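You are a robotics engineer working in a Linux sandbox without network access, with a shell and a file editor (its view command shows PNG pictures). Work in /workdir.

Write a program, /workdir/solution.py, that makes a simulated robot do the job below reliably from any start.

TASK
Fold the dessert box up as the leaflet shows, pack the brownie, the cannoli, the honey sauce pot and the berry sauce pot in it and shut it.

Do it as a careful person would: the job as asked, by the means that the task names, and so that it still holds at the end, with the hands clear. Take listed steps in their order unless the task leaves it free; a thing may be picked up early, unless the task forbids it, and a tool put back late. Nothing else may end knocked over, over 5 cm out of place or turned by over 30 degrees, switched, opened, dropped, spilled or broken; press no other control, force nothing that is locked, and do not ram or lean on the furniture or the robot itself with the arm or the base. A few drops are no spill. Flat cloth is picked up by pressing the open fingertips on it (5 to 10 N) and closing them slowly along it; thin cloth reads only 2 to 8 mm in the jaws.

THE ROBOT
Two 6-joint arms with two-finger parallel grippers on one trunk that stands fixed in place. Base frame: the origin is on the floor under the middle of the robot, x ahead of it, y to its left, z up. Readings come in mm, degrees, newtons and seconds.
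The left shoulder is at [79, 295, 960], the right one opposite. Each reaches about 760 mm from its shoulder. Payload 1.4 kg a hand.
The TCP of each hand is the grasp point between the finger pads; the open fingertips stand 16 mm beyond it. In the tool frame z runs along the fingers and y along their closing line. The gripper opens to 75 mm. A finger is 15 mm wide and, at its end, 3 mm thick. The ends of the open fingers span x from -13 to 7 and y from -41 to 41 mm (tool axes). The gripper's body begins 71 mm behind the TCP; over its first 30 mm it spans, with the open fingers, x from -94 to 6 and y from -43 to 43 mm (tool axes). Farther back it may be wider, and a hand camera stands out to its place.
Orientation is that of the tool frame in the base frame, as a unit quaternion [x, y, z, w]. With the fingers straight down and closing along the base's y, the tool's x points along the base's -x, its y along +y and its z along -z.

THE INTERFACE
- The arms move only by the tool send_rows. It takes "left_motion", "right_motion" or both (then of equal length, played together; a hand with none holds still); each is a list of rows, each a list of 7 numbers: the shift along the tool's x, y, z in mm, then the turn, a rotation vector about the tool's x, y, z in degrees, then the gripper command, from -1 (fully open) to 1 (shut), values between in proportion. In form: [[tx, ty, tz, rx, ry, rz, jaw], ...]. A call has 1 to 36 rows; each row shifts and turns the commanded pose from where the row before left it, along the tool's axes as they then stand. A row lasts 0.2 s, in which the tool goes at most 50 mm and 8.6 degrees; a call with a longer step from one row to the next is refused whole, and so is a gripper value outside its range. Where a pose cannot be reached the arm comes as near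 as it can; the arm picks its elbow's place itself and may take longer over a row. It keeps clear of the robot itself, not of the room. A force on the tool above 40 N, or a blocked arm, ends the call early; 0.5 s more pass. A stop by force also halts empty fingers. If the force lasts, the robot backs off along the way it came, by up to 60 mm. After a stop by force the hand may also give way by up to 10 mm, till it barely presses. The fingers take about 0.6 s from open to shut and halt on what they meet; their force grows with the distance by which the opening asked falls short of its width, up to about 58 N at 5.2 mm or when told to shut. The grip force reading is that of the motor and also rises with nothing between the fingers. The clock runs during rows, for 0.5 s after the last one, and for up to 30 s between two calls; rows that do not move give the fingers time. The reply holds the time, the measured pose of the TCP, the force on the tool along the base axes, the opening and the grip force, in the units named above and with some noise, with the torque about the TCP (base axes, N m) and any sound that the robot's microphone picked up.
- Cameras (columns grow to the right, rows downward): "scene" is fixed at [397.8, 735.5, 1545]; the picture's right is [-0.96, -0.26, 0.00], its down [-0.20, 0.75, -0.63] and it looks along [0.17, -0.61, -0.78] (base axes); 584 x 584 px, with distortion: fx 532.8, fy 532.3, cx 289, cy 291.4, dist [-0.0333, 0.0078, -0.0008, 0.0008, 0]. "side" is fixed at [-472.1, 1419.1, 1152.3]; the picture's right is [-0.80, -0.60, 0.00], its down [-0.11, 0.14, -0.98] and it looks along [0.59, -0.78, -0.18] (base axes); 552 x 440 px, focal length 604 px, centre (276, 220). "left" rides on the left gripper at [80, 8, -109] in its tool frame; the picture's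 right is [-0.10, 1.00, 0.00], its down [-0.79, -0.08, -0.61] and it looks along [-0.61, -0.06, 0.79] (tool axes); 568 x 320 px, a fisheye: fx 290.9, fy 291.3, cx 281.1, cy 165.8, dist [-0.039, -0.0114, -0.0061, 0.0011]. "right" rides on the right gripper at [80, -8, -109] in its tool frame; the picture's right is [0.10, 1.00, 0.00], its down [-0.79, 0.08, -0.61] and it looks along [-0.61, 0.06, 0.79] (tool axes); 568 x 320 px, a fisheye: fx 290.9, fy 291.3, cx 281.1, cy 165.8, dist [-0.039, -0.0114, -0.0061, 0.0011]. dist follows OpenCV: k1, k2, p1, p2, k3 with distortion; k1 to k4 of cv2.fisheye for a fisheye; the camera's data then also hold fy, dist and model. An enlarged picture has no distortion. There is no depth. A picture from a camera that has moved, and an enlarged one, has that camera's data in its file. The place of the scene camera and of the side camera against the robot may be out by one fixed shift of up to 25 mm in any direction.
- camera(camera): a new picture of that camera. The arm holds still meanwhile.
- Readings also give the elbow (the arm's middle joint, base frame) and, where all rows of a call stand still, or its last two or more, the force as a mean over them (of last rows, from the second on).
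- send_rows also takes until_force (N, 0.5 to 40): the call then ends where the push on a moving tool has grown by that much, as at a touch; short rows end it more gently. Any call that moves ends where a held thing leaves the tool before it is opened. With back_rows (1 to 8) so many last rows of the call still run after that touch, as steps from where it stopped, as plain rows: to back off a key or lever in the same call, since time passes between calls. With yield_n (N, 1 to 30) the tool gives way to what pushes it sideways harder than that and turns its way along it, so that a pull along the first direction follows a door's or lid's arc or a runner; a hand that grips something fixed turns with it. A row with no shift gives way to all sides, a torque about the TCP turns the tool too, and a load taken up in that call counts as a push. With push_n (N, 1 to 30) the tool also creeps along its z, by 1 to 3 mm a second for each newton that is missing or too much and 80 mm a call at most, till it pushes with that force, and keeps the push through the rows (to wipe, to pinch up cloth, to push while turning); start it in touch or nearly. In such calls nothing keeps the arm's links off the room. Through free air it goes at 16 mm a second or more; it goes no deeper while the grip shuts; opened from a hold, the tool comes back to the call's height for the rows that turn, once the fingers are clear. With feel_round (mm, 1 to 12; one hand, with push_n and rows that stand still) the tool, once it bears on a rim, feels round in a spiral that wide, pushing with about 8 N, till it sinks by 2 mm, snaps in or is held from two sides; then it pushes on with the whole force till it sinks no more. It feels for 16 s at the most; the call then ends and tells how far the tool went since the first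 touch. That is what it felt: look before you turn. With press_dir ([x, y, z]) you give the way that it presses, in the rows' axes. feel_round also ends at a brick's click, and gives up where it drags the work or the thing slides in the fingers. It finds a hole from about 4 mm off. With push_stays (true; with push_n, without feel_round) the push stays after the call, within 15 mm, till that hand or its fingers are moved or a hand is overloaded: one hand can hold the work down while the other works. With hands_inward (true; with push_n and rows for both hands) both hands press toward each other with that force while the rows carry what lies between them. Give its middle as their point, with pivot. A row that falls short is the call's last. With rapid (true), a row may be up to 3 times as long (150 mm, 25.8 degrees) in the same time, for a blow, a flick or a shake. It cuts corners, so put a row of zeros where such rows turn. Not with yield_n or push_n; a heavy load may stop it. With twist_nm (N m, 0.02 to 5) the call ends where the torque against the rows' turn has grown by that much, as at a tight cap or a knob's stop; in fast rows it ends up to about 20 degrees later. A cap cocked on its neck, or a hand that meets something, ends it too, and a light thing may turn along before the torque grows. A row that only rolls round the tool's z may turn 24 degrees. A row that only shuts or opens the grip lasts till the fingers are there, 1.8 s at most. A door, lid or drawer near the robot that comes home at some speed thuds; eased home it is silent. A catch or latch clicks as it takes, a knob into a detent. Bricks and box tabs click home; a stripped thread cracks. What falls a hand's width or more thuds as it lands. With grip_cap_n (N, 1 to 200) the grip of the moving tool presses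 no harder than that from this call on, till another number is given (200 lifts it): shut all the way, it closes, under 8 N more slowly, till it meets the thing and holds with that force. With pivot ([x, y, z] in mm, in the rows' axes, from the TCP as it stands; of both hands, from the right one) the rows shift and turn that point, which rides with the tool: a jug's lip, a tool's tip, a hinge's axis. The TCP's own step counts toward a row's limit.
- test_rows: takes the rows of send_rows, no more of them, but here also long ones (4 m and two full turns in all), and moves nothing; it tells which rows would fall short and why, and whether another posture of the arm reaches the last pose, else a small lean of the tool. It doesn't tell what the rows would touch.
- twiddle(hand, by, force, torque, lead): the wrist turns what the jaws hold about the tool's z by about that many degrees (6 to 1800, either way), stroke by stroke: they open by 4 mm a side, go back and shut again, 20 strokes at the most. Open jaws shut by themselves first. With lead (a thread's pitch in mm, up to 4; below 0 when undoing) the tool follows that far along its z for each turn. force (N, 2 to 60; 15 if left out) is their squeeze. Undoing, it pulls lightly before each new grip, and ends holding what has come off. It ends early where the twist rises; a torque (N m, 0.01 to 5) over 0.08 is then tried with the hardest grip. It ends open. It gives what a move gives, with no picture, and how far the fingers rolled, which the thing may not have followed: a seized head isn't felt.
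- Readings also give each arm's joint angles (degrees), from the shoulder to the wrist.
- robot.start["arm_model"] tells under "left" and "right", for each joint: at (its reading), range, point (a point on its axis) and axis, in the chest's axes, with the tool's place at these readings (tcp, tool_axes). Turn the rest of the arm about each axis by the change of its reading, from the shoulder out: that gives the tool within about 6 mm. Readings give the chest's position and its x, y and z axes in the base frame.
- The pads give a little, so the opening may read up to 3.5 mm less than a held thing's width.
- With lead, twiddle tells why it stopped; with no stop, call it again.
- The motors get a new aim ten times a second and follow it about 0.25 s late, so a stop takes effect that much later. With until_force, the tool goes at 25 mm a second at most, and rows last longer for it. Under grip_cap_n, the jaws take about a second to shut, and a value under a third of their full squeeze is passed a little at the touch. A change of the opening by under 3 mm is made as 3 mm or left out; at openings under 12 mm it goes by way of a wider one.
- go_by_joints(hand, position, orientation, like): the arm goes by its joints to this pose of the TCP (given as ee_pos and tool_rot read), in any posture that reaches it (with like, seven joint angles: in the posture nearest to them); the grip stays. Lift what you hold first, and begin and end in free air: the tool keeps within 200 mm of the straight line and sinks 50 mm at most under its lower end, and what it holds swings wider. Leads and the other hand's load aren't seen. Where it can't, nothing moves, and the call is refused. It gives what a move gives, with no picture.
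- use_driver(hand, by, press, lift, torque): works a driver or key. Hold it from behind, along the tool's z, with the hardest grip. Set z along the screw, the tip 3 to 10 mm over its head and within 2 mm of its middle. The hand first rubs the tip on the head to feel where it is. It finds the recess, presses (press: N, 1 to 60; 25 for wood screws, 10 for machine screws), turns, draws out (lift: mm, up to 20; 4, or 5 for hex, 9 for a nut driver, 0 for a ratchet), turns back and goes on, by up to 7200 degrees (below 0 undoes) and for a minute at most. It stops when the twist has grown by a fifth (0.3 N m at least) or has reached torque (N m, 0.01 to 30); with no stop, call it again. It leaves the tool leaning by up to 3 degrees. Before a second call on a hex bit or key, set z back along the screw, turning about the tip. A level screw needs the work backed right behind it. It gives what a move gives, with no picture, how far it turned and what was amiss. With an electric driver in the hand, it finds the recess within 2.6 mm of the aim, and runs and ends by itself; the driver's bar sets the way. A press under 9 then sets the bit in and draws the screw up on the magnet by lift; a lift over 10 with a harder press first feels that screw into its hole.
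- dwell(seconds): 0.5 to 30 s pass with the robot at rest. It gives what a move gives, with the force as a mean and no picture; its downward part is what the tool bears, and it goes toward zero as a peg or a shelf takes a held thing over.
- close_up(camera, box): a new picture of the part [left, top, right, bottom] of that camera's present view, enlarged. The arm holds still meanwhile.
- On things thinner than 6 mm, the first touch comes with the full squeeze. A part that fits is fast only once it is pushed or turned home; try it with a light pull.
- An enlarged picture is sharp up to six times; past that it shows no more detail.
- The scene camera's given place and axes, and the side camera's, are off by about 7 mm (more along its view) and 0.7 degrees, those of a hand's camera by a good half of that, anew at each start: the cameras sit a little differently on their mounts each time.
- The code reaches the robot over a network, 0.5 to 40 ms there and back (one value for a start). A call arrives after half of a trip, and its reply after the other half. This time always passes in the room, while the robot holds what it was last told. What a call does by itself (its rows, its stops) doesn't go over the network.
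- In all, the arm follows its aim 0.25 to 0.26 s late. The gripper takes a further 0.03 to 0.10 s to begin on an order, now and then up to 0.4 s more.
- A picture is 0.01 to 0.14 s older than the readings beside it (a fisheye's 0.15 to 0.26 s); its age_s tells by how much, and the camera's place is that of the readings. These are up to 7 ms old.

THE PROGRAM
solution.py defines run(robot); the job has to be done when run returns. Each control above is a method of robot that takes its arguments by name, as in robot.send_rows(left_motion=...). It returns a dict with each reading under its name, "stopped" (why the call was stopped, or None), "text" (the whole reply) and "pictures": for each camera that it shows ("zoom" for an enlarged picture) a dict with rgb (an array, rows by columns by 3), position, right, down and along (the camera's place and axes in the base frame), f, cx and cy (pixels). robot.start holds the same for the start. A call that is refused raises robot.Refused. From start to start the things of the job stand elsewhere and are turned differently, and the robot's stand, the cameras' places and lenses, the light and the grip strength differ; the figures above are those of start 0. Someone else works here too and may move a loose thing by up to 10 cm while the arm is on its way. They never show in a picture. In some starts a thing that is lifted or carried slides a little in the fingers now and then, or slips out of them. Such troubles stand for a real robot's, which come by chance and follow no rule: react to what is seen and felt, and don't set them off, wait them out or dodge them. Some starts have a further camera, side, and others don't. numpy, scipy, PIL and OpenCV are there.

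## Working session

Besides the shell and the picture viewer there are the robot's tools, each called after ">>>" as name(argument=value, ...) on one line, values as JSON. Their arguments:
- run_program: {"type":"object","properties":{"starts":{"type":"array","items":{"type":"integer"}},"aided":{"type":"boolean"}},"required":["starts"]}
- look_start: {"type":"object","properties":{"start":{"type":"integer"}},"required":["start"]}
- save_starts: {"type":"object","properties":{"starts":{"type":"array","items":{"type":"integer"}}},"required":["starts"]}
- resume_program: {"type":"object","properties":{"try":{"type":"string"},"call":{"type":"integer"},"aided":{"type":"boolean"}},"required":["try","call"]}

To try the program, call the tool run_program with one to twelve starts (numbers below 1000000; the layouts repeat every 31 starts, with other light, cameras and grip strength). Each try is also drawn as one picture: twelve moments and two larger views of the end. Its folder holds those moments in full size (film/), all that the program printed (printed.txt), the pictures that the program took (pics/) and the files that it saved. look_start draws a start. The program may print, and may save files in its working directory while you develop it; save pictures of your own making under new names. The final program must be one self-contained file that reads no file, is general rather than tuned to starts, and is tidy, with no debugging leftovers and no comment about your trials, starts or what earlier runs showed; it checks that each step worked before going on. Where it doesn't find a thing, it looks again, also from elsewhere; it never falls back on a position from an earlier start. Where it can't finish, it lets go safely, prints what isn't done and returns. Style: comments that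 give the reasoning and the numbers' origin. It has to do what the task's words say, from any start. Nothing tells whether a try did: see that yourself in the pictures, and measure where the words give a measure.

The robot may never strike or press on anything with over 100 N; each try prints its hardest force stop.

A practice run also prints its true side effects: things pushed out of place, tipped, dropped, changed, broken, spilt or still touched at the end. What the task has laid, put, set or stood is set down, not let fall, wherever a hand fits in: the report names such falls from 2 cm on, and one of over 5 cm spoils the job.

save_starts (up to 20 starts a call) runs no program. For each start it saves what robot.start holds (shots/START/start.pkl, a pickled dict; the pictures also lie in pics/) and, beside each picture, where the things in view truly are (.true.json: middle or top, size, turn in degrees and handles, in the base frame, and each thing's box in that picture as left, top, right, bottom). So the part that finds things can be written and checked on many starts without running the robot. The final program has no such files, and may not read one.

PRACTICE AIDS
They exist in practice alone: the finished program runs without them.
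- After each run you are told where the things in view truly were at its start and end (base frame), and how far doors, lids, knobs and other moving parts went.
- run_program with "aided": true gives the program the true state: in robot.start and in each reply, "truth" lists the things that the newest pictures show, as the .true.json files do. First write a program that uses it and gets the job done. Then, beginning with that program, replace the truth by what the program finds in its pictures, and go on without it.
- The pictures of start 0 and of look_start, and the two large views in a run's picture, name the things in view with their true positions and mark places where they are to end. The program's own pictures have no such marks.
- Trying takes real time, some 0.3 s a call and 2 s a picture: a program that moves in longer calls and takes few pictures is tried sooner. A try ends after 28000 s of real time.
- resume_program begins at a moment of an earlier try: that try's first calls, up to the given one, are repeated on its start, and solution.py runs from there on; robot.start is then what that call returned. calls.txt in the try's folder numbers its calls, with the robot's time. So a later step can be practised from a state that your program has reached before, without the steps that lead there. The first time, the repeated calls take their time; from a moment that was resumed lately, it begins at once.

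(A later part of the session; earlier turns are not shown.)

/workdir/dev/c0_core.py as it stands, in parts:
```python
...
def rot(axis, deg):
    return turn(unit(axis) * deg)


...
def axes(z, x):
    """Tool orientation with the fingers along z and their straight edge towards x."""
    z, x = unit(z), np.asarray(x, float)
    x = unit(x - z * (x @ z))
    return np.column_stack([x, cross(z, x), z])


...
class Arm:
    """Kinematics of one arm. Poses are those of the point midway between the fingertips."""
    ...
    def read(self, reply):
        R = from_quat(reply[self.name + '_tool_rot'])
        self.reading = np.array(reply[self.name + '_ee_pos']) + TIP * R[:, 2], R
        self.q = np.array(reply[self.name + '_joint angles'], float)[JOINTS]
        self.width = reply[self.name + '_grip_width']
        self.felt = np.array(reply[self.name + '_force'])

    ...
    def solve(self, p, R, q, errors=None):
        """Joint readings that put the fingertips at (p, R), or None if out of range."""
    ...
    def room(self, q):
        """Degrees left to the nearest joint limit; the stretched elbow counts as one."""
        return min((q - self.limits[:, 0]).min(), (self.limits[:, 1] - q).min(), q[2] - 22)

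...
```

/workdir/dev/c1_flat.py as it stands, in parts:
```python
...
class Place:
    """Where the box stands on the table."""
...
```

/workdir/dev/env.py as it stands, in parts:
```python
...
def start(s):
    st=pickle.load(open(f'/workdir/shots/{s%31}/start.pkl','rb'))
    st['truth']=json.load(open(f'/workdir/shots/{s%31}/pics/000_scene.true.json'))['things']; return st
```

```bash
cd /workdir; ls; ls dev; cat mk.sh
```

```text
__pycache__
dev
mk.sh
pics
runs
shots
solution.py
start0
an1.py
an2.py
an3.py
an4.py
an5.py
an6.py
an7.py
base.py
c0_core.py
c1_flat.py
cal14.pkl
cal17.pkl
cal19.pkl
cal21.pkl
cal25.pkl
dbg.py
e1.py
e2.py
e3.py
e4.py
e5.py
e6.py
e7.py
env.py
fake.py
fit19.pkl
fit25.pkl
kin.py
lock
rect.py
#!/bin/bash
cd /workdir/dev; rm -rf lock; mkdir lock; cat "$@" > ../solution.py; python3 -m py_compile ../solution.py
```

```bash
cd /workdir/dev; cat c0_core.py
```

```text
import numpy as np
import cv2
from scipy.ndimage import map_coordinates
from scipy.optimize import least_squares

X, Y, Z = np.eye(3)
TABLE = 740.0      # height of the table top; the hands are calibrated against what lies on it
CARD = 2.8         # thickness of the board


class Failed(Exception):
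    """A step could not be brought to its end."""


# ---------------------------------------------------------------- geometry

def unit(v):
    v = np.asarray(v, float)
    return v / np.linalg.norm(v)


def cross(a, b):
    a, b = np.asarray(a, float), np.asarray(b, float)
    return a[..., [1, 2, 0]] * b[..., [2, 0, 1]] - a[..., [2, 0, 1]] * b[..., [1, 2, 0]]


def turn(w):
    """Rotation matrix of a rotation vector in degrees."""
    return cv2.Rodrigues(np.radians(np.asarray(w, float)))[0]


def rot(axis, deg):
    return turn(unit(axis) * deg)


def rotvec(R):
    """Rotation vector in degrees of a rotation matrix."""
    v = np.array([R[2, 1] - R[1, 2], R[0, 2] - R[2, 0], R[1, 0] - R[0, 1]]) / 2
    s, c = np.sqrt(v @ v), (np.trace(R) - 1) / 2
    if s < 1e-6:
        return np.degrees(v if c > 0 else cv2.Rodrigues(R)[0].ravel())
    return np.degrees(v * np.arctan2(s, c) / s)


def from_quat(q):
    x, y, z, w = unit(q)
    return np.array([[1 - 2 * (y * y + z * z), 2 * (x * y - z * w), 2 * (x * z + y * w)],
                     [2 * (x * y + z * w), 1 - 2 * (x * x + z * z), 2 * (y * z - x * w)],
                     [2 * (x * z - y * w), 2 * (y * z + x * w), 1 - 2 * (x * x + y * y)]])


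def axes(z, x):
    """Tool orientation with the fingers along z and their straight edge towards x."""
    z, x = unit(z), np.asarray(x, float)
    x = unit(x - z * (x @ z))
    return np.column_stack([x, cross(z, x), z])


def sin(deg):
    return np.sin(np.radians(deg))


def cos(deg):
    return np.cos(np.radians(deg))


DOWN = axes(-Z, -X)


# ---------------------------------------------------------------- arms

JOINTS = [0, 1, 3, 4, 5, 6]     # the readings list seven joints, of which the third is fixed
TIP = 16.0                      # the fingertips stand this far beyond the TCP
# A joint rests short of its aim by friction / stiffness (degrees); the aim leads it by as much.
SLACK = np.array([0.3, 1.6, 0.95, 1.2, 0.95, 1.0])
# Stiffness of the joints (N m / rad), from how far they give under a known push.
STIFF = np.array([80, 80, 80, 10, 10, 10.0])
# Unknown errors of an arm and their likely size: six joint zeros (degrees), shift (mm) and turn
# of the whole arm against the table, shift and turn of the camera on its mount.
ERRORS = np.array([2, 2, 2, 3, 3, 3, 15, 15, 10, .7, .7, 2, 3, 3, 3, .4, .4, .4])


class Arm:
    """Kinematics of one arm. Poses are those of the point midway between the fingertips."""

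    def __init__(self, name, start):
        self.name = name
        model = start['arm_model'][name]
        chest, origin = np.array(start['chest axes']).T, np.array(start['chest position'])
        self.at = np.array(model['at'])[JOINTS]
        self.limits = np.array(model['range'])[JOINTS]
        self.points = np.array(model['point'])[JOINTS] @ chest.T + origin
        self.axes = np.array([unit(chest @ a) for a in np.array(model['axis'])[JOINTS]])
        tool = chest @ np.array(model['tool_axes']).T
        self.R0 = axes(tool[:, 2], tool[:, 0])
        self.p0 = chest @ model['tcp'] + origin + TIP * self.R0[:, 2]
        self.errors = np.zeros(len(ERRORS))
        self.read(start)
        camera, (p, R) = View(start['pictures'][name]), self.reading
        self.mount = R.T @ (camera.p - p), R.T @ camera.R
        self.aim = self.reading         # the commanded pose, which the rows shift and turn
        self.goal = self.q.copy()       # where the joints are meant to be
        self.way = np.zeros(6)          # the way each joint last went
        self.trim = np.zeros(6)         # what the readings have shown to be missing in the aim
        self.force = np.zeros(6)
        self.gap = self.width

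    def read(self, reply):
        R = from_quat(reply[self.name + '_tool_rot'])
        self.reading = np.array(reply[self.name + '_ee_pos']) + TIP * R[:, 2], R
        self.q = np.array(reply[self.name + '_joint angles'], float)[JOINTS]
        self.width = reply[self.name + '_grip_width']
        self.felt = np.array(reply[self.name + '_force'])

    def chain(self, q):
        """Pose as the robot reckons it, with each joint's place and axis."""
        R, t = np.eye(3), np.zeros(3)
        P, A = np.zeros((6, 3)), np.zeros((6, 3))
        for i in range(6):
            P[i], A[i] = R @ self.points[i] + t, R @ self.axes[i]
            R = R @ turn(self.axes[i] * (q[i] - self.at[i]))
            t = P[i] - R @ self.points[i]
        return R @ self.p0 + t, R @ self.R0, P, A

    def true(self, q, errors=None):
        """The same with the calibrated errors put in."""
        e = self.errors if errors is None else errors
        p, R, P, A = self.chain(q + e[:6])
        W, middle = turn(e[9:12]), np.array([400, 100, TABLE])
        shift = middle + e[6:9] - W @ middle
        return W @ p + shift, W @ R, P @ W.T + shift, A @ W.T

    def pose(self):
        return self.true(self.q)[:2]

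    def solve(self, p, R, q, errors=None):
        """Joint readings that put the fingertips at (p, R), or None if out of range."""
        q = np.array(q, float)
        for _ in range(25):
            p0, R0, P, A = self.true(q, errors)
            miss = np.r_[p - p0, 200 * np.radians(rotvec(R @ R0.T))]
            if np.abs(miss).max() < 0.05:
                return q
            J = np.vstack([cross(A, p0 - P).T, 200 * A.T])
            step = np.degrees(np.linalg.solve(J.T @ J + 25 * np.eye(6), J.T @ miss))
            q = np.clip(q + step * min(1, 25 / np.abs(step).max()), *self.limits.T)
        return None

    def room(self, q):
        """Degrees left to the nearest joint limit; the stretched elbow counts as one."""
        return min((q - self.limits[:, 0]).min(), (self.limits[:, 1] - q).min(), q[2] - 22)

    def lead(self, q, force):
        """How far the aim must lie beyond the joints for the fingertips to exert this force (N) and
        moment (N mm)."""
        p, _, P, A = self.true(q)
        return np.degrees((cross(A, p - P) @ force[:3] + A @ force[3:]) / 1000 / STIFF)

    def trace(self, path, speed):
        """Joint goals, one for each row, through the poses (p, R[, gap[, force]]) of a path."""
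        q, gap, force = self.goal, self.gap, self.force
        p, R = self.true(q)[:2]
        steps = []
        for pose in path:
            p1, R1 = np.asarray(pose[0], float), pose[1]
            gap1 = gap if len(pose) < 3 or pose[2] is None else pose[2]
            force1 = np.r_[pose[3] if len(pose) > 3 else [], np.zeros(6)][:6]
            w = rotvec(R1 @ R.T)
            n = int(np.ceil(max(np.linalg.norm(p1 - p) / (0.2 * speed), np.linalg.norm(w) / min(7, speed / 12),
                                np.linalg.norm((force1 - force)[:3]) / 5, 1e-6)))
            for t in np.arange(1, n + 1) / n:
                q = self.solve(p + t * (p1 - p), turn(t * w) @ R, q)
                if q is None:
                    raise Failed('the %s arm does not reach %s' % (self.name, np.round(p1)))
                steps.append((q, gap1, force + t * (force1 - force)))
            p, R, gap, force = p1, R1, gap1, force1
        return steps

    def rows(self, steps):
        """Rows that lead the joints to these goals against their friction."""
        rows = []
        for q, gap, force in steps:
            change = q - self.goal
            way = np.where(np.abs(change) > 0.08, np.sign(change), self.way)
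            self.trim[way != self.way] = 0
            self.goal, self.way, self.gap, self.force = q, way, gap, force
            aim = q + way * SLACK + self.trim + self.lead(q, force)
            p1, R1 = self.chain(np.clip(aim, self.limits[:, 0] + 2, self.limits[:, 1] - 2))[:2]
            p, R = self.aim
            shift, w = (p1 - TIP * R1[:, 2]) - (p - TIP * R[:, 2]), rotvec(R.T @ R1)
            n = int(np.ceil(max(np.linalg.norm(shift) / 49, np.linalg.norm(w) / 8.5, 1e-6)))
            for i in range(n):
                rows.append([float(v) for v in (*(R @ turn(w * i / n)).T @ shift / n, *w / n,
                                                np.clip(1 - gap / 37.5, -1, 1))])
            self.aim = p1, R1
        return rows


class Rig:
    """The robot: moves the arms along paths and takes pictures."""

    def __init__(self, robot):
        self.robot = robot
        self.left, self.right = Arm('left', robot.start), Arm('right', robot.start)
        self.arms = (self.left, self.right)
        self.reply = robot.start
        self.clicks = 0

    def send(self, rows, **options):
        count = max(map(len, rows.values()))
        rows = {a: r + [[0.0] * 6 + r[-1][6:]] * (count - len(r)) for a, r in rows.items()}
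        for i in range(0, count, 36):
            self.reply = self.robot.send_rows(**{a.name + '_motion': r[i:i + 36] for a, r in rows.items()},
                                              **options)
            self.clicks += self.reply['text'].count('click')
            note(self)
            for arm in self.arms:
                arm.read(self.reply)
            if self.reply['stopped']:
                for arm in rows:     # after a stop the commanded pose is the measured one
                    arm.aim, arm.goal = arm.reading, arm.q.copy()
                    arm.way, arm.trim, arm.force = np.zeros(6), np.zeros(6), np.zeros(6)
                return False
        return True

    def move(self, paths, speed=200, wait=0, **options):
        """Play a path for each of the arms given; wait adds rows at rest."""
        steps = {arm: arm.trace(path, speed) for arm, path in paths.items()}
        return self.send({arm: arm.rows(s + s[-1:] * wait) for arm, s in steps.items()}, **options)

    def swing(self, goals, wait=0):
        """Go to these joint readings in a straight line in joint space."""
        steps = {}
        for arm, q in goals.items():
            n = 1
            while True:     # as few rows as keep each within the robot's limits
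                line = [arm.goal + (q - arm.goal) * t for t in np.arange(n + 1) / n]
                poses = [arm.chain(v)[:2] for v in line]
                worst = max(max(np.linalg.norm(b[0] - a[0]) / 45, np.linalg.norm(rotvec(b[1] @ a[1].T)) / 8)
                            for a, b in zip(poses, poses[1:]))
                if worst <= 1:
                    break
                n = max(n + 1, int(n * worst))
            steps[arm] = [(v, arm.gap, np.zeros(6)) for v in line[1:] + line[-1:] * wait]
        return self.send({arm: arm.rows(s) for arm, s in steps.items()})

    def settle(self, arms, within=1.5, rounds=3):
        """Work the joints that rest off their goal closer to it. Only for hands in free air."""
        for _ in range(rounds):
            off = [a for a in arms if np.linalg.norm(a.true(a.goal)[0] - a.pose()[0]) > within]
            if not off:
                return
            for arm in off:
                miss = arm.goal - arm.q
                way = np.where(np.abs(miss) > 0.15, np.sign(miss), arm.way)
                arm.trim = np.clip(np.where(way == arm.way, arm.trim + 0.8 * miss, 0), -1.5, 1.5)
                arm.way = way
            self.send({a: a.rows([(a.goal, a.gap, a.force)]) for a in off})

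    def look(self, arm):
        """A picture from this hand's camera, with what is needed to place it."""
        return hand_view(arm, self.robot.camera(camera=arm.name)['pictures'][arm.name])


# ---------------------------------------------------------------- cameras

class View:
    """A picture with the place of its camera; the columns of R are right, down and along."""

    def __init__(self, picture):
        self.rgb = picture['rgb']
        self.p = np.array(picture['position'], float)
        self.R = np.column_stack([picture[k] for k in ('right', 'down', 'along')]).astype(float)
        self.f = np.array([picture['f'], picture.get('fy', picture['f'])])
        self.centre = np.array([picture['cx'], picture['cy']])
        self.dist = picture.get('dist')
        self.fisheye = picture.get('model') == 'fisheye'
        self.smooth = cv2.GaussianBlur(self.rgb.astype(np.float32), (0, 0), 0.7)

    def project(self, points, place=None):
        p, R = place or (self.p, self.R)
        x, y, z = np.moveaxis((points - p) @ R, -1, 0)
        k = self.dist
        if self.fisheye:
            r = np.hypot(x, y) + 1e-9
            t = np.arctan2(r, z)
            t2 = np.minimum(t, 1.3) ** 2
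            s = t * (1 + t2 * (k[0] + t2 * (k[1] + t2 * (k[2] + t2 * k[3])))) / r
            a, b = x * s, y * s
        else:
            z = np.maximum(z, 1e-3)
            a, b = x / z, y / z
            if k is not None:
                r2 = np.minimum(a * a + b * b, 1.5)
                g = 1 + r2 * (k[0] + r2 * (k[1] + r2 * k[4]))
                a, b = (a * g + 2 * k[2] * a * b + k[3] * (r2 + 2 * a * a),
                        b * g + k[2] * (r2 + 2 * b * b) + 2 * k[3] * a * b)
        return np.stack([a, b], -1) * self.f + self.centre

    def inside(self, pixels, margin=3):
        size = np.array(self.rgb.shape[1::-1])
        return ((pixels > margin) & (pixels < size - 1 - margin)).all(-1)

    def colours(self, pixels):
        return np.stack([map_coordinates(self.smooth[..., k], [pixels[..., 1], pixels[..., 0]], order=1)
                         for k in range(3)], -1)


def hand_view(arm, picture):
    view = View(picture)
    R = view.R @ arm.mount[1].T      # the camera's given place tells where the hand was read to be
    view.arm, view.q = arm, arm.solve(view.p - R @ arm.mount[0], R, arm.q, np.zeros(len(ERRORS)))
    if view.q is None:
        view.q = arm.q.copy()
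    view.p, view.R = camera_place(view, arm.errors)
    return view


def camera_place(view, errors):
    p, R = view.arm.true(view.q, errors)[:2]
    return p + R @ (view.arm.mount[0] + errors[12:15]), R @ turn(errors[15:18]) @ view.arm.mount[1]


# ---------------------------------------------------------------- clearance

def hand_balls(gap, side):
    """Balls (x, y, z, radius) that fill the hand, from the fingertips, in tool axes."""
    balls = []
    for s in (-1, 1):
        y = gap / 2
        balls += [(x, s * (y + dy), z, r) for x, dy, z, r in (
            (4, 2, -2, 2.5), (-3, 2, -2, 2.5), (3, 3, -14, 4), (-14, 3, -14, 4), (1, 5, -30, 6), (-13, 5, -30, 6),
            (-27, 5, -30, 6), (-1, 9, -47, 8), (-21, 9, -47, 8), (-41, 9, -47, 8),
            (-5, 14, -67, 12), (-31, 14, -67, 12), (-57, 14, -69, 12), (-84, 14, -74, 10))]
        balls += [(x, s * 30, -93, 15) for x in (-8, -44, -80)]
    balls += [(-8, 0, -93, 15), (-88, 0, -103, 20), (-44, 0, -120, 31), (-44, 0, -155, 31),
              (10, 4 * side, -148, 7), (35, 5 * side, -146, 7), (60, 6 * side, -143, 7), (90, 8 * side, -138, 21)]
    return np.array(balls, float)


def arm_balls(arm, q, gap):
    """Centres and radii of balls that fill the hand, the wrist and the forearm."""
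    p, R, P, A = arm.true(q)
    hand = hand_balls(gap, np.sign(arm.points[0, 1]))
    wrist = P[4] + A[4] * ((P[5] - P[4]) @ A[4])     # where the last two axes meet
    link = [(wrist, 33), (wrist + 0.9 * (P[4] - wrist), 33), (P[3] + 12 * A[3], 35), (P[3] - 12 * A[3], 35)]
    link += [(P[3] + t * (P[2] - P[3]), 32) for t in (0.25, 0.5, 0.75)] + [(P[2], 50)]
    return (np.vstack([hand[:, :3] @ R.T + p, [c for c, _ in link]]), np.r_[hand[:, 3], [r for _, r in link]])


def between(a, b):
    """Least distance between two sets of balls."""
    return (np.linalg.norm(a[0][:, None] - b[0], axis=2) - a[1][:, None] - b[1]).min()
```

```bash
cd /workdir/dev; cat c1_flat.py; cat dbg.py; cat e7.py; cat env.py; cat fake.py
```

```text
# ---------------------------------------------------------------- the flat blank

# Box frame: origin on the table under the middle of the floor, x towards the lid, y to the left.
# Left half of the cut outline in mm, measured in enlarged pictures; only the stretches with
# bare table beside them.
RIM = [[(-129.5, 11), (-129.5, 101)], [(-127.7, 103), (-126.5, 135.6), (-112.4, 160.8), (-70.3, 160.8)],
       [(-61.4, 171.3), (-59.4, 239.4), (-47.5, 239.4)], [(-18.8, 239.4), (18.8, 239.4)],
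       [(47.5, 239.4), (59.4, 239.4), (61.4, 171.3)],
       [(70.3, 160.8), (112.4, 160.8), (126.5, 135.6), (127.7, 107)],
       [(139.6, 111.9), (151.5, 125.7), (168.3, 138.6), (185.1, 148), (226.7, 148), (249, 94)],
       [(256.4, 88.1), (292, 88.1)], [(314.8, 65.3), (314.8, 0)]]


def rim_points(step=6):
    """Points along the outline on the card's upper face, and the outward direction at each."""
    points, normals = [], []
    for line in RIM:
        for a, b in zip(np.array(line[:-1]), np.array(line[1:])):
            n, t = max(1, int(np.linalg.norm(b - a) / step)), unit(b - a)
            for i in range(n):
                x, y = a + (b - a) * (i + 0.5) / n
                points += [(x, y, CARD), (x, -y, CARD)]
                normals += [(-t[1], t[0], 0), (-t[1], -t[0], 0)]
    return np.array(points), np.array(normals)


class Place:
    """Where the box stands on the table."""

    def __init__(self, x, y, yaw):
        self.xya = np.array([x, y, yaw], float)
        self.p, self.R = np.array([x, y, TABLE]), rot(Z, yaw)

    def __call__(self, points):
        return np.asarray(points, float) @ self.R.T + self.p

    def local(self, points):
        return (np.asarray(points, float) - self.p) @ self.R


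def find_rim(view, points, normals, reach):
    """Look across each model point for the step from pale card to the bluer table."""
    pixels = view.project(points)
    along = view.project(points + cross(normals, Z)) - pixels
    across = along[:, ::-1] * [-1, 1] / np.linalg.norm(along, axis=1)[:, None]
    across *= np.sign((across * (view.project(points + normals) - pixels)).sum(1))[:, None]
    s = np.arange(-reach - 2, reach + 2.01, 0.5)
    colour = view.colours(pixels[:, None] + across[:, None] * s[:, None])
    inner, outer = colour[:, :-8], colour[:, 8:]
    tint = lambda c: np.log((c[..., 2] + 5) / (c[..., 0] + 5))
    step = (colour[:, 2:-6, 0] - colour[:, 6:-2, 0]) * (
        (inner.min(-1) > 70) & (tint(inner) < 0.2) & (tint(outer) > np.maximum(tint(inner) + 0.12, 0.05)))
    i, k = np.arange(len(points)), np.clip(step.argmax(1), 1, step.shape[1] - 2)
    a, b, c = step[i, k - 1], step[i, k], step[i, k + 1]
    fine = np.where((a > 0) & (c > 0), 0.25 * (a - c) / (a - 2 * b + c - 1e-6), 0)
    found = pixels + across * (s[4:-4][k] + np.clip(fine, -0.5, 0.5))[:, None]
    return found, across, (b > 15) & view.inside(pixels, 4)


def fit_camera(view, box, reaches=(25, 16, 8, 4, 3), doubt=(10, 4)):
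    """Move the camera till the blank's outline lies on the picture; keeps the points that agree."""
    points, normals = rim_points()
    points, normals = box(points), normals @ box.R.T
    p0, R0, x = view.p, view.R, np.zeros(6)
    for reach in reaches:
        found, across, ok = find_rim(view, points, normals, reach)

        def misses(x):
            pixels = view.project(points[ok], (p0 + x[:3], turn(x[3:]) @ R0))
            return np.r_[((pixels - found[ok]) * across[ok]).sum(1), x / np.repeat(doubt, 3)]
        fit = least_squares(misses, x, loss='cauchy', f_scale=max(0.5, reach / 5))
        x = fit.x
        view.p, view.R = p0 + x[:3], turn(x[3:]) @ R0
    seen = ok.sum()
    ok[ok] = np.abs(fit.fun[:-6]) < 1
    view.rim = points[ok], found[ok], across[ok]
    return ok.sum() > max(40, 0.8 * seen)


def calibrate(arm, views):
    """Find the arm's errors from its pictures of the blank."""
    def misses(errors):
        out = [errors / ERRORS]
        for view in views:
            points, found, across = view.rim
            miss = ((view.project(points, camera_place(view, errors)) - found) * across).sum(1)
            out.append(miss * np.sqrt(12 / len(miss)))     # play in the joints: a picture is worth 12 points
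        return np.concatenate(out)
    fit = least_squares(misses, arm.errors, x_scale=ERRORS)
    arm.errors = fit.x
    return np.sqrt((fit.fun[len(ERRORS):] ** 2).sum() / 12 / len(views))


def parked(arm):
    """A pose out of the other arm's way and out of the view of the box."""
    side = np.sign(arm.points[0, 1])
    return np.array([270, side * 430, TABLE + 200]), rot(Z, side * 20) @ DOWN


def survey(rig, arm, box, count=6):
    """Look at the blank in postures as unlike as can be, and calibrate the arm by these pictures."""
    rng = np.random.default_rng(0)
    heading = np.degrees(np.arctan2(*(box.p - arm.points[0])[1::-1]))
    options = []
    for _ in range(150):
        R = rot(Z, heading) @ turn([rng.uniform(-30, 30), rng.uniform(-40, 15), 0]) @ rot(Z, rng.uniform(-85, 85)) @ DOWN
        sight = R @ [-0.61, 0, 0.79]     # the hand camera's line of sight
        camera = box([rng.uniform(-40, 80), rng.uniform(-100, 100), 0]) - sight * rng.uniform(260, 330)
        p = camera - R @ [80, 0, -109 - TIP]
        if p[2] < TABLE + 90 or camera[2] < TABLE + 130 or not 230 < p[0] < box.p[0] + 120 or sight[2] > -0.55:
            continue
        q = arm.solve(p, R, arm.goal)
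        if q is not None and arm.room(q) > 8:
            options.append(q)
    chosen = [min(options, key=lambda q: np.abs(q - arm.goal).max())]
    while len(chosen) < count:
        chosen.append(max(options, key=lambda q: min(np.linalg.norm((q - c) * [1, 1, 1, 1, 1, 0.6]) for c in chosen)))
    views = []
    while chosen:
        q = chosen.pop(int(np.argmin([np.abs(q - arm.goal).max() for q in chosen])))
        rig.swing({arm: q}, wait=2)
        view = rig.look(arm)
        if fit_camera(view, box, (25, 16, 8, 4, 3) if len(views) < 2 else (10, 5, 3)):
            views.append(view)
            miss = calibrate(arm, views)
    print(arm.name, len(views), round(miss, 2), arm.errors)
    rig.swing({arm: arm.solve(*parked(arm), arm.goal)})
    arm.views = views


import pickle, os, time
np.set_printoptions(precision=1, suppress=True, linewidth=200)
SH={'front wall':'F','back wall':'B','right front ear':'rfe','left front ear':'lfe','right back ear':'rbe','left back ear':'lbe','right outer wall':'rO','left outer wall':'lO','right wall top':'rT','left wall top':'lT','right inner wall':'rI','left inner wall':'lI','lid':'lid','tuck flap':'tuck','right lid wing':'rw','left lid wing':'lw'}
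def angles(r): return {SH.get(t['name'][12:],t['name']):t['now'] for t in r.get('truth',[]) if 'now' in t}
def truth(r,thr=0.8):
    b=[t for t in r.get('truth',[]) if t['name']=='dessert box']
    if not b: return ''
    t=b[0]
    return 'box(%d,%d,%d,y%d,t%s) '%(*t['centre'],t['yaw']+90,t['tilt'])+' '.join('%s=%.0f'%kv for kv in sorted(angles(r).items()) if abs(kv[1])>thr)
def truebox(r):
    b=[t for t in r['truth'] if t['name']=='dessert box'][0]
    return Place(b['centre'][0],b['centre'][1],b['yaw']+90)
def montage(ims,name,cols=3,size=440):
    ims=[cv2.resize(i,(size,int(size*i.shape[0]/i.shape[1])),interpolation=cv2.INTER_AREA) for i in ims]
    H=max(i.shape[0] for i in ims); ims=[np.pad(i,((0,H-i.shape[0]),(0,0),(0,0))) for i in ims]
    for k,i in enumerate(ims): cv2.putText(i,str(k),(4,20),0,0.7,(255,255,0),2)
    while len(ims)%cols: ims.append(np.zeros_like(ims[0]))
    cv2.imwrite(name+'.png',np.vstack([np.hstack(ims[i:i+cols]) for i in range(0,len(ims),cols)])[:,:,::-1])
def dzoom(robot,view,cam,pt,half):
    u=view.project(np.array([pt],float))[0]; h=half*view.f[0]/np.linalg.norm(np.array(pt)-view.p); H,W=view.rgb.shape[:2]
    r=robot.close_up(camera=cam,box=[float(max(0,u[0]-h)),float(max(0,u[1]-h)),float(min(W,u[0]+h)),float(min(H,u[1]+h))])
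    return r['pictures']['zoom']
def startno():
    import re
    return int(re.findall(r'start(\d+)',os.getcwd())[-1])
def variant():
    for k in range(20):
        try: os.mkdir('/workdir/dev/lock/%d'%k); return k
        except FileExistsError: pass
class Lab:
    def __init__(s,robot,cal=None):
        s.robot=robot; s.g=Rig(robot); s.box=truebox(robot.start); s.ims=[]
        cal='/workdir/dev/cal%d.pkl'%startno()
        if os.path.exists(cal):
            for a in s.g.arms: a.errors=pickle.load(open(cal,'rb'))[a.name]
            s.g.move({a:[parked(a)] for a in s.g.arms},240)
        else:
            s.g.move({a:[parked(a)] for a in s.g.arms},240)
            for a in s.g.arms[::-1]: survey(s.g,a,s.box)
            pickle.dump({a.name:a.errors for a in s.g.arms},open(cal,'wb'))
        s.cams={c:View(robot.start['pictures'][c]) for c in ('scene','side') if c in robot.start['pictures']}
    def P(s,p,R,gap=None,F=(0,0,0),fy=0,fx=0):
        R=s.box.R@R
        return (s.box(p)-R@[fx,fy,0],R,gap,s.box.R@np.array(F,float))
    def go(s,arm,path,tag='',speed=150,settle=False,fy=0,fx=0,**kw):
        s.g.move({arm:path},speed,**kw)
        if settle: s.g.settle([arm])
        s.rep(arm,tag,fy,fx)
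    def rep(s,arm,tag='',fy=0,fx=0):
        p,R=arm.pose(); r=s.g.reply
        print('%.0f'%r['time_s'],tag,arm.name[0],s.box.local(p+R@[fx,fy,0]),'e',(p-arm.true(arm.goal)[0])@s.box.R,'F',arm.felt@s.box.R,'w',arm.width,truth(r))
    def shot(s,p,half=150,cam='side'):
        s.ims.append(dzoom(s.robot,s.cams[cam],cam,s.box(p),half)['rgb']); montage(s.ims,'m')
LOG=[]
def note(g):
    r=g.reply; LOG.append(dict(r={k:v for k,v in r.items() if k not in('pictures',)},aim={a.name:a.aim for a in g.arms},goal={a.name:a.goal for a in g.arms},force={a.name:a.force for a in g.arms})); pickle.dump(LOG,open('log.pkl','wb'))
    extra=[x for x in r['text'].split('\n') if not x.startswith(('left_','right_','chest','time_s','left joints','right joints','stops so far'))]
    if extra: print('  !!',r['time_s'],*extra)
def run(robot):
    L=Lab(robot); g=L.g; l,r=g.arms; P=L.P; v={19:0,25:1,21:2}[startno()]; print('variant',v)
    h,u,rad,tx,H,cap=[((-64,45,0),-X,65.5,Y,22,10),((-92,100,0),Y,61,-X,14,6),((0,175,0),Y,64.4,-X,18,8)][v]
    h=np.array(h,float); ax=cross(u,Z)   # rolling about ax lifts the edge
    def pose(a,gap,H=0,up=0,cmd=None,M=0,d=2):
        R=rot(ax,a); thumb=h-d*u+(CARD+up)*Z; mid=thumb+R@u*gap/2
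        F=-H*Z; T=cross(thumb-mid,F)+M*ax
        return (L.box(mid),L.box.R@R@axes(-Z,tx),gap if cmd is None else cmd,np.r_[L.box.R@F,L.box.R@T])
    def rep(tag):
        p,R=l.pose(); y=R[:,1]*np.sign(R[:,1]@L.box.R@u); r=g.reply
        loc=lambda q:np.array([(L.box.local(q)-h)@u,L.box.local(q)[2]])
        print('%.0f'%r['time_s'],tag,'thumb',loc(p-y*l.width/2),'finger',loc(p+y*l.width/2),'w',l.width,r['left_grasp_force'],'F',l.felt@L.box.R,np.array(r['left_wrist_torque'])@L.box.R@ax*100,truth(r))
    g.move({l:[pose(-4,75,up=80),pose(-4,75,up=14)]},200); g.settle([l]); rep('above')
    g.move({l:[pose(-4,75,up=2),pose(-3.5,75,4)]},40,wait=1); rep('touch')
    g.move({l:[pose(-3,75,H)]},40,wait=1); rep('press')
    g.move({l:[pose(-3,rad+2,H,cmd=0)]},40,wait=2,grip_cap_n=cap); rep('close')
    L.shot(h+u*35,70)
    for a in (5,12,20,28,35):
        g.move({l:[pose(a,rad+2,H,cmd=0,M=200)]},40); rep('roll%d'%a)
    L.shot(h+u*35,70)
    g.move({l:[pose(15,rad+2,H/2,cmd=0)]},80); rep('back')
    g.move({l:[pose(15,75,0),pose(15,75,0,60)]},80); rep('open')
    L.shot(h+u*35,70)
import sys,pickle,json
import numpy as np
np.set_printoptions(precision=1,suppress=True,linewidth=200)
exec(open('/workdir/dev/c0_core.py').read()); exec(open('/workdir/dev/c1_flat.py').read())
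def start(s):
    st=pickle.load(open(f'/workdir/shots/{s%31}/start.pkl','rb'))
    st['truth']=json.load(open(f'/workdir/shots/{s%31}/pics/000_scene.true.json'))['things']; return st
"""Ideal kinematic stand-in: catches reach errors before a real try."""
import sys,pickle,json,glob,os
import numpy as np
ns={}; exec(compile(open('/workdir/solution.py').read(),'solution.py','exec'),ns)
s=int(sys.argv[1]); st=pickle.load(open(f'/workdir/shots/{s%31}/start.pkl','rb'))
st['truth']=json.load(open(f'/workdir/shots/{s%31}/pics/000_scene.true.json'))['things']
from scipy.spatial.transform import Rotation as Rot
class R:
    class Refused(Exception): pass
    start=st
    def __init__(s): s.a={h:ns['Arm'](h,st) for h in('left','right')}; s.r=dict(st); s.r['text']='time_s'; s.n=0
    def send_rows(s,**k):
        s.r=dict(s.r); s.n+=1
        for h,a in s.a.items():
            rows=k.get(h+'_motion')
            if not rows: continue
            p=np.array(s.r[h+'_ee_pos']); Q=ns['from_quat'](s.r[h+'_tool_rot']); n=len(rows)
            for w in rows:
                assert np.linalg.norm(w[:3])<=50 and np.linalg.norm(w[3:6])<=8.6
                p=p+Q@w[:3]; Q=Q@ns['turn'](w[3:6]); q=a.solve(p+16*Q[:,2],Q,a.q)
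                if q is None: print('  FAKE unreachable',h,p,a.q)
                else: a.q=q
            s.r[h+'_ee_pos']=list(p); s.r[h+'_tool_rot']=list(Rot.from_matrix(Q).as_quat()); s.r[h+'_joint angles']=list(np.insert(a.q,2,0)); s.r[h+'_grip_width']=(1-rows[-1][6])*37.5
        s.r['time_s']+=0.2*n+0.5; return s.r
    def dwell(s,seconds): s.r['time_s']+=seconds; return s.r
    def camera(s,camera): return s.r
    def close_up(s,camera,box): return dict(s.r,pictures={'zoom':st['pictures']['scene']})
ns['startno']=lambda:s; ns['montage']=lambda *a,**k:None
if 'Lab' in ns:
    init=ns['Lab'].__init__
    def li(self,robot):
        self.robot=robot; self.g=ns['Rig'](robot); self.box=ns['truebox'](st); self.ims=[]; self.cams={c:ns['View'](st['pictures'][c]) for c in('scene','side')}
        self.g.move({a:[ns['parked'](a)] for a in self.g.arms},240)
    ns['Lab'].__init__=li
    if len(sys.argv)<3: ns['Lab'].rep=lambda *a,**k:None
os.chdir('/tmp'); r=R(); ns['run'](r); print('fake ok',s,round(r.r['time_s']),'s',r.n,'calls')
```

```bash
cd /workdir; ls pics pics/* | head -30; ls runs; ls runs/015_start21 runs/015_start21/*/ | head -40
```

```text
pics/grid0.png
pics/grid1.png
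pics/rect.png
pics/top.png

pics:
grid0.png
grid1.png
rect.png
top.png
003_start15
004_start15
005_start6
006_start19
007_start19
007_start25
008_start25
009_start25
009_start56
009_start87
010_start25
011_start19
011_start21
011_start25
012_start14
012_start17
013_start14
014_start14
015_start19
015_start21
015_start25
runs/015_start21:
calls.txt
film
film.png
log.pkl
m.png
pics
printed.txt
solution.py

runs/015_start21/film/:
00_0s.png
01_0s.png
02_5s.png
03_5s.png
04_5s.png
05_11s.png
06_11s.png
07_16s.png
08_16s.png
09_16s.png
10_20s.png
11_20s.png

runs/015_start21/pics/:
000_left.json
000_left.png
000_right.json
000_right.png
000_scene.json
000_scene.png
000_side.json
000_side.png
011_zoom.json
011_zoom.png
018_zoom.json
018_zoom.png
021_zoom.json
021_zoom.png
```

View /workdir/shots/21/pics/000_scene.png

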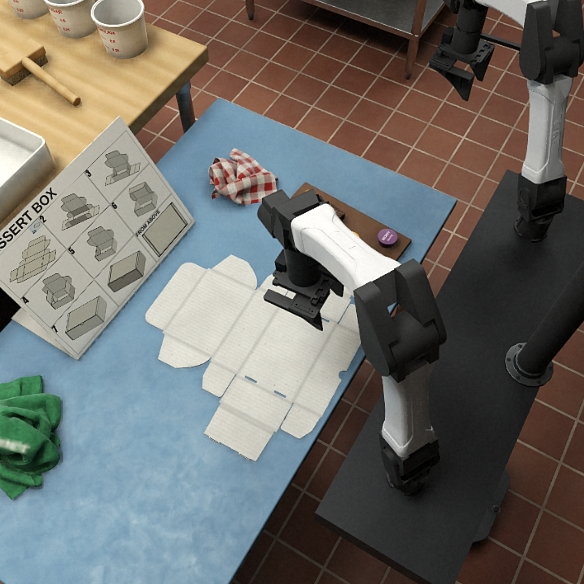

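```bash
cd /workdir/dev; cat > /tmp/a.py <<'E'
exec(open('/workdir/dev/env.py').read())
for s in range(31):
    st=start(s); l=Arm('left',st); T={t['name']:t for t in st['truth']}
    b=T['dessert box']; box=Place(b['centre'][0],b['centre'][1],b['yaw']+90)
    out=[]
    for y in (-70,0,70):
      for side in (0,25,-25):
        best=0
        for tx in (Y,-Y):
            R0=rot(X,side)@axes(-Z,tx); q=l.solve(box([-95,y,50]),box.R@R0,np.array([0,20,90,70,90,90*np.sign(tx[1])*1.]))
            if q is None: q=l.solve(box([-95,y,50]),box.R@R0,np.array([0,20,90,70,90,-90*np.sign(tx[1])*1.]))
            if q is None: continue
            for a in range(-4,70,2):
                R=rot(Y,a); q=l.solve(box(np.array([-62,y,3])+R@[-34,0,0]),box.R@R@R0,q)
                if q is None or l.room(q)<4: break
                best=max(best,a)
        out.append(best)
    print(s,box.xya,out)
    if s==0: print(list(T))
E
python3 /tmp/a.py
```

```text
0 [483. 254.   9.] [28, 16, 42, 34, 26, 40, 36, 32, 38]
['dessert box', 'brownie', 'dessert box inside', 'cannoli', 'honey sauce pot', 'berry sauce pot', 'dessert box front wall', 'dessert box right front ear', 'dessert box left front ear', 'dessert box right outer wall', 'dessert box left outer wall', 'dessert box right wall top', 'dessert box back wall', 'dessert box left wall top', 'dessert box right inner wall', 'dessert box right back ear']
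1 [357. 297.  13.] [48, 40, 62, 54, 48, 58, 54, 54, 54]
2 [376. 270.  36.] [48, 24, 64, 52, 38, 64, 56, 48, 68]
3 [330. 202.  30.] [54, 30, 68, 60, 44, 68, 64, 56, 0]
4 [353. 314.   8.] [52, 44, 58, 52, 52, 56, 52, 56, 50]
5 [407. 167.   1.] [36, 22, 54, 44, 32, 52, 44, 40, 48]
6 [380. 289. -20.] [50, 54, 50, 50, 56, 42, 46, 60, 34]
7 [420. 234. -11.] [42, 36, 46, 42, 42, 42, 42, 46, 36]
8 [343. 141.  29.] [52, 10, 68, 58, 36, 68, 64, 48, 68]
9 [338. 219.  26.] [52, 32, 68, 58, 44, 68, 62, 54, 0]
10 [329. 201.  28.] [54, 30, 68, 60, 44, 68, 64, 56, 0]
11 [443. 226.   8.] [34, 20, 50, 40, 30, 48, 42, 36, 44]
12 [453. 117.  33.] [20, 0, 60, 38, 0, 64, 48, 20, 64]
13 [395. 214.  -2.] [44, 32, 52, 46, 40, 50, 46, 46, 46]
14 [472. 198.   3.] [28, 16, 44, 36, 24, 42, 36, 32, 38]
15 [374. 199.   1.] [44, 32, 58, 50, 40, 56, 50, 48, 52]
16 [450. 202. -12.] [36, 30, 40, 36, 34, 36, 36, 40, 32]
17 [479. 187.  11.] [26, 6, 40, 32, 18, 46, 38, 28, 44]
18 [426. 179.  37.] [36, 0, 64, 46, 16, 66, 54, 34, 66]
19 [414.  41.  -7.] [24, 0, 40, 30, 16, 48, 38, 26, 46]
20 [439. 201. -10.] [38, 30, 44, 38, 36, 40, 38, 40, 34]
21 [386. 152.   3.] [38, 22, 52, 44, 32, 56, 48, 40, 54]
22 [456. 334.   6.] [36, 32, 40, 36, 36, 38, 36, 40, 32]
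23 [383. 190. -14.] [44, 38, 50, 46, 44, 48, 46, 48, 42]
24 [316. 212. -22.] [56, 52, 62, 56, 58, 56, 56, 62, 50]
25 [365. 120.  -7.] [40, 24, 50, 44, 34, 54, 48, 42, 52]
26 [432. 316. -28.] [48, 54, 38, 42, 56, 28, 36, 50, 16]
27 [420. 181.  22.] [36, 6, 56, 42, 24, 56, 48, 36, 62]
28 [427. 243. -27.] [44, 46, 40, 42, 50, 34, 38, 52, 24]
29 [421. 152. -19.] [38, 30, 42, 38, 36, 40, 38, 40, 34]
30 [384. 224.  -8.] [46, 38, 52, 46, 44, 48, 46, 50, 44]
```

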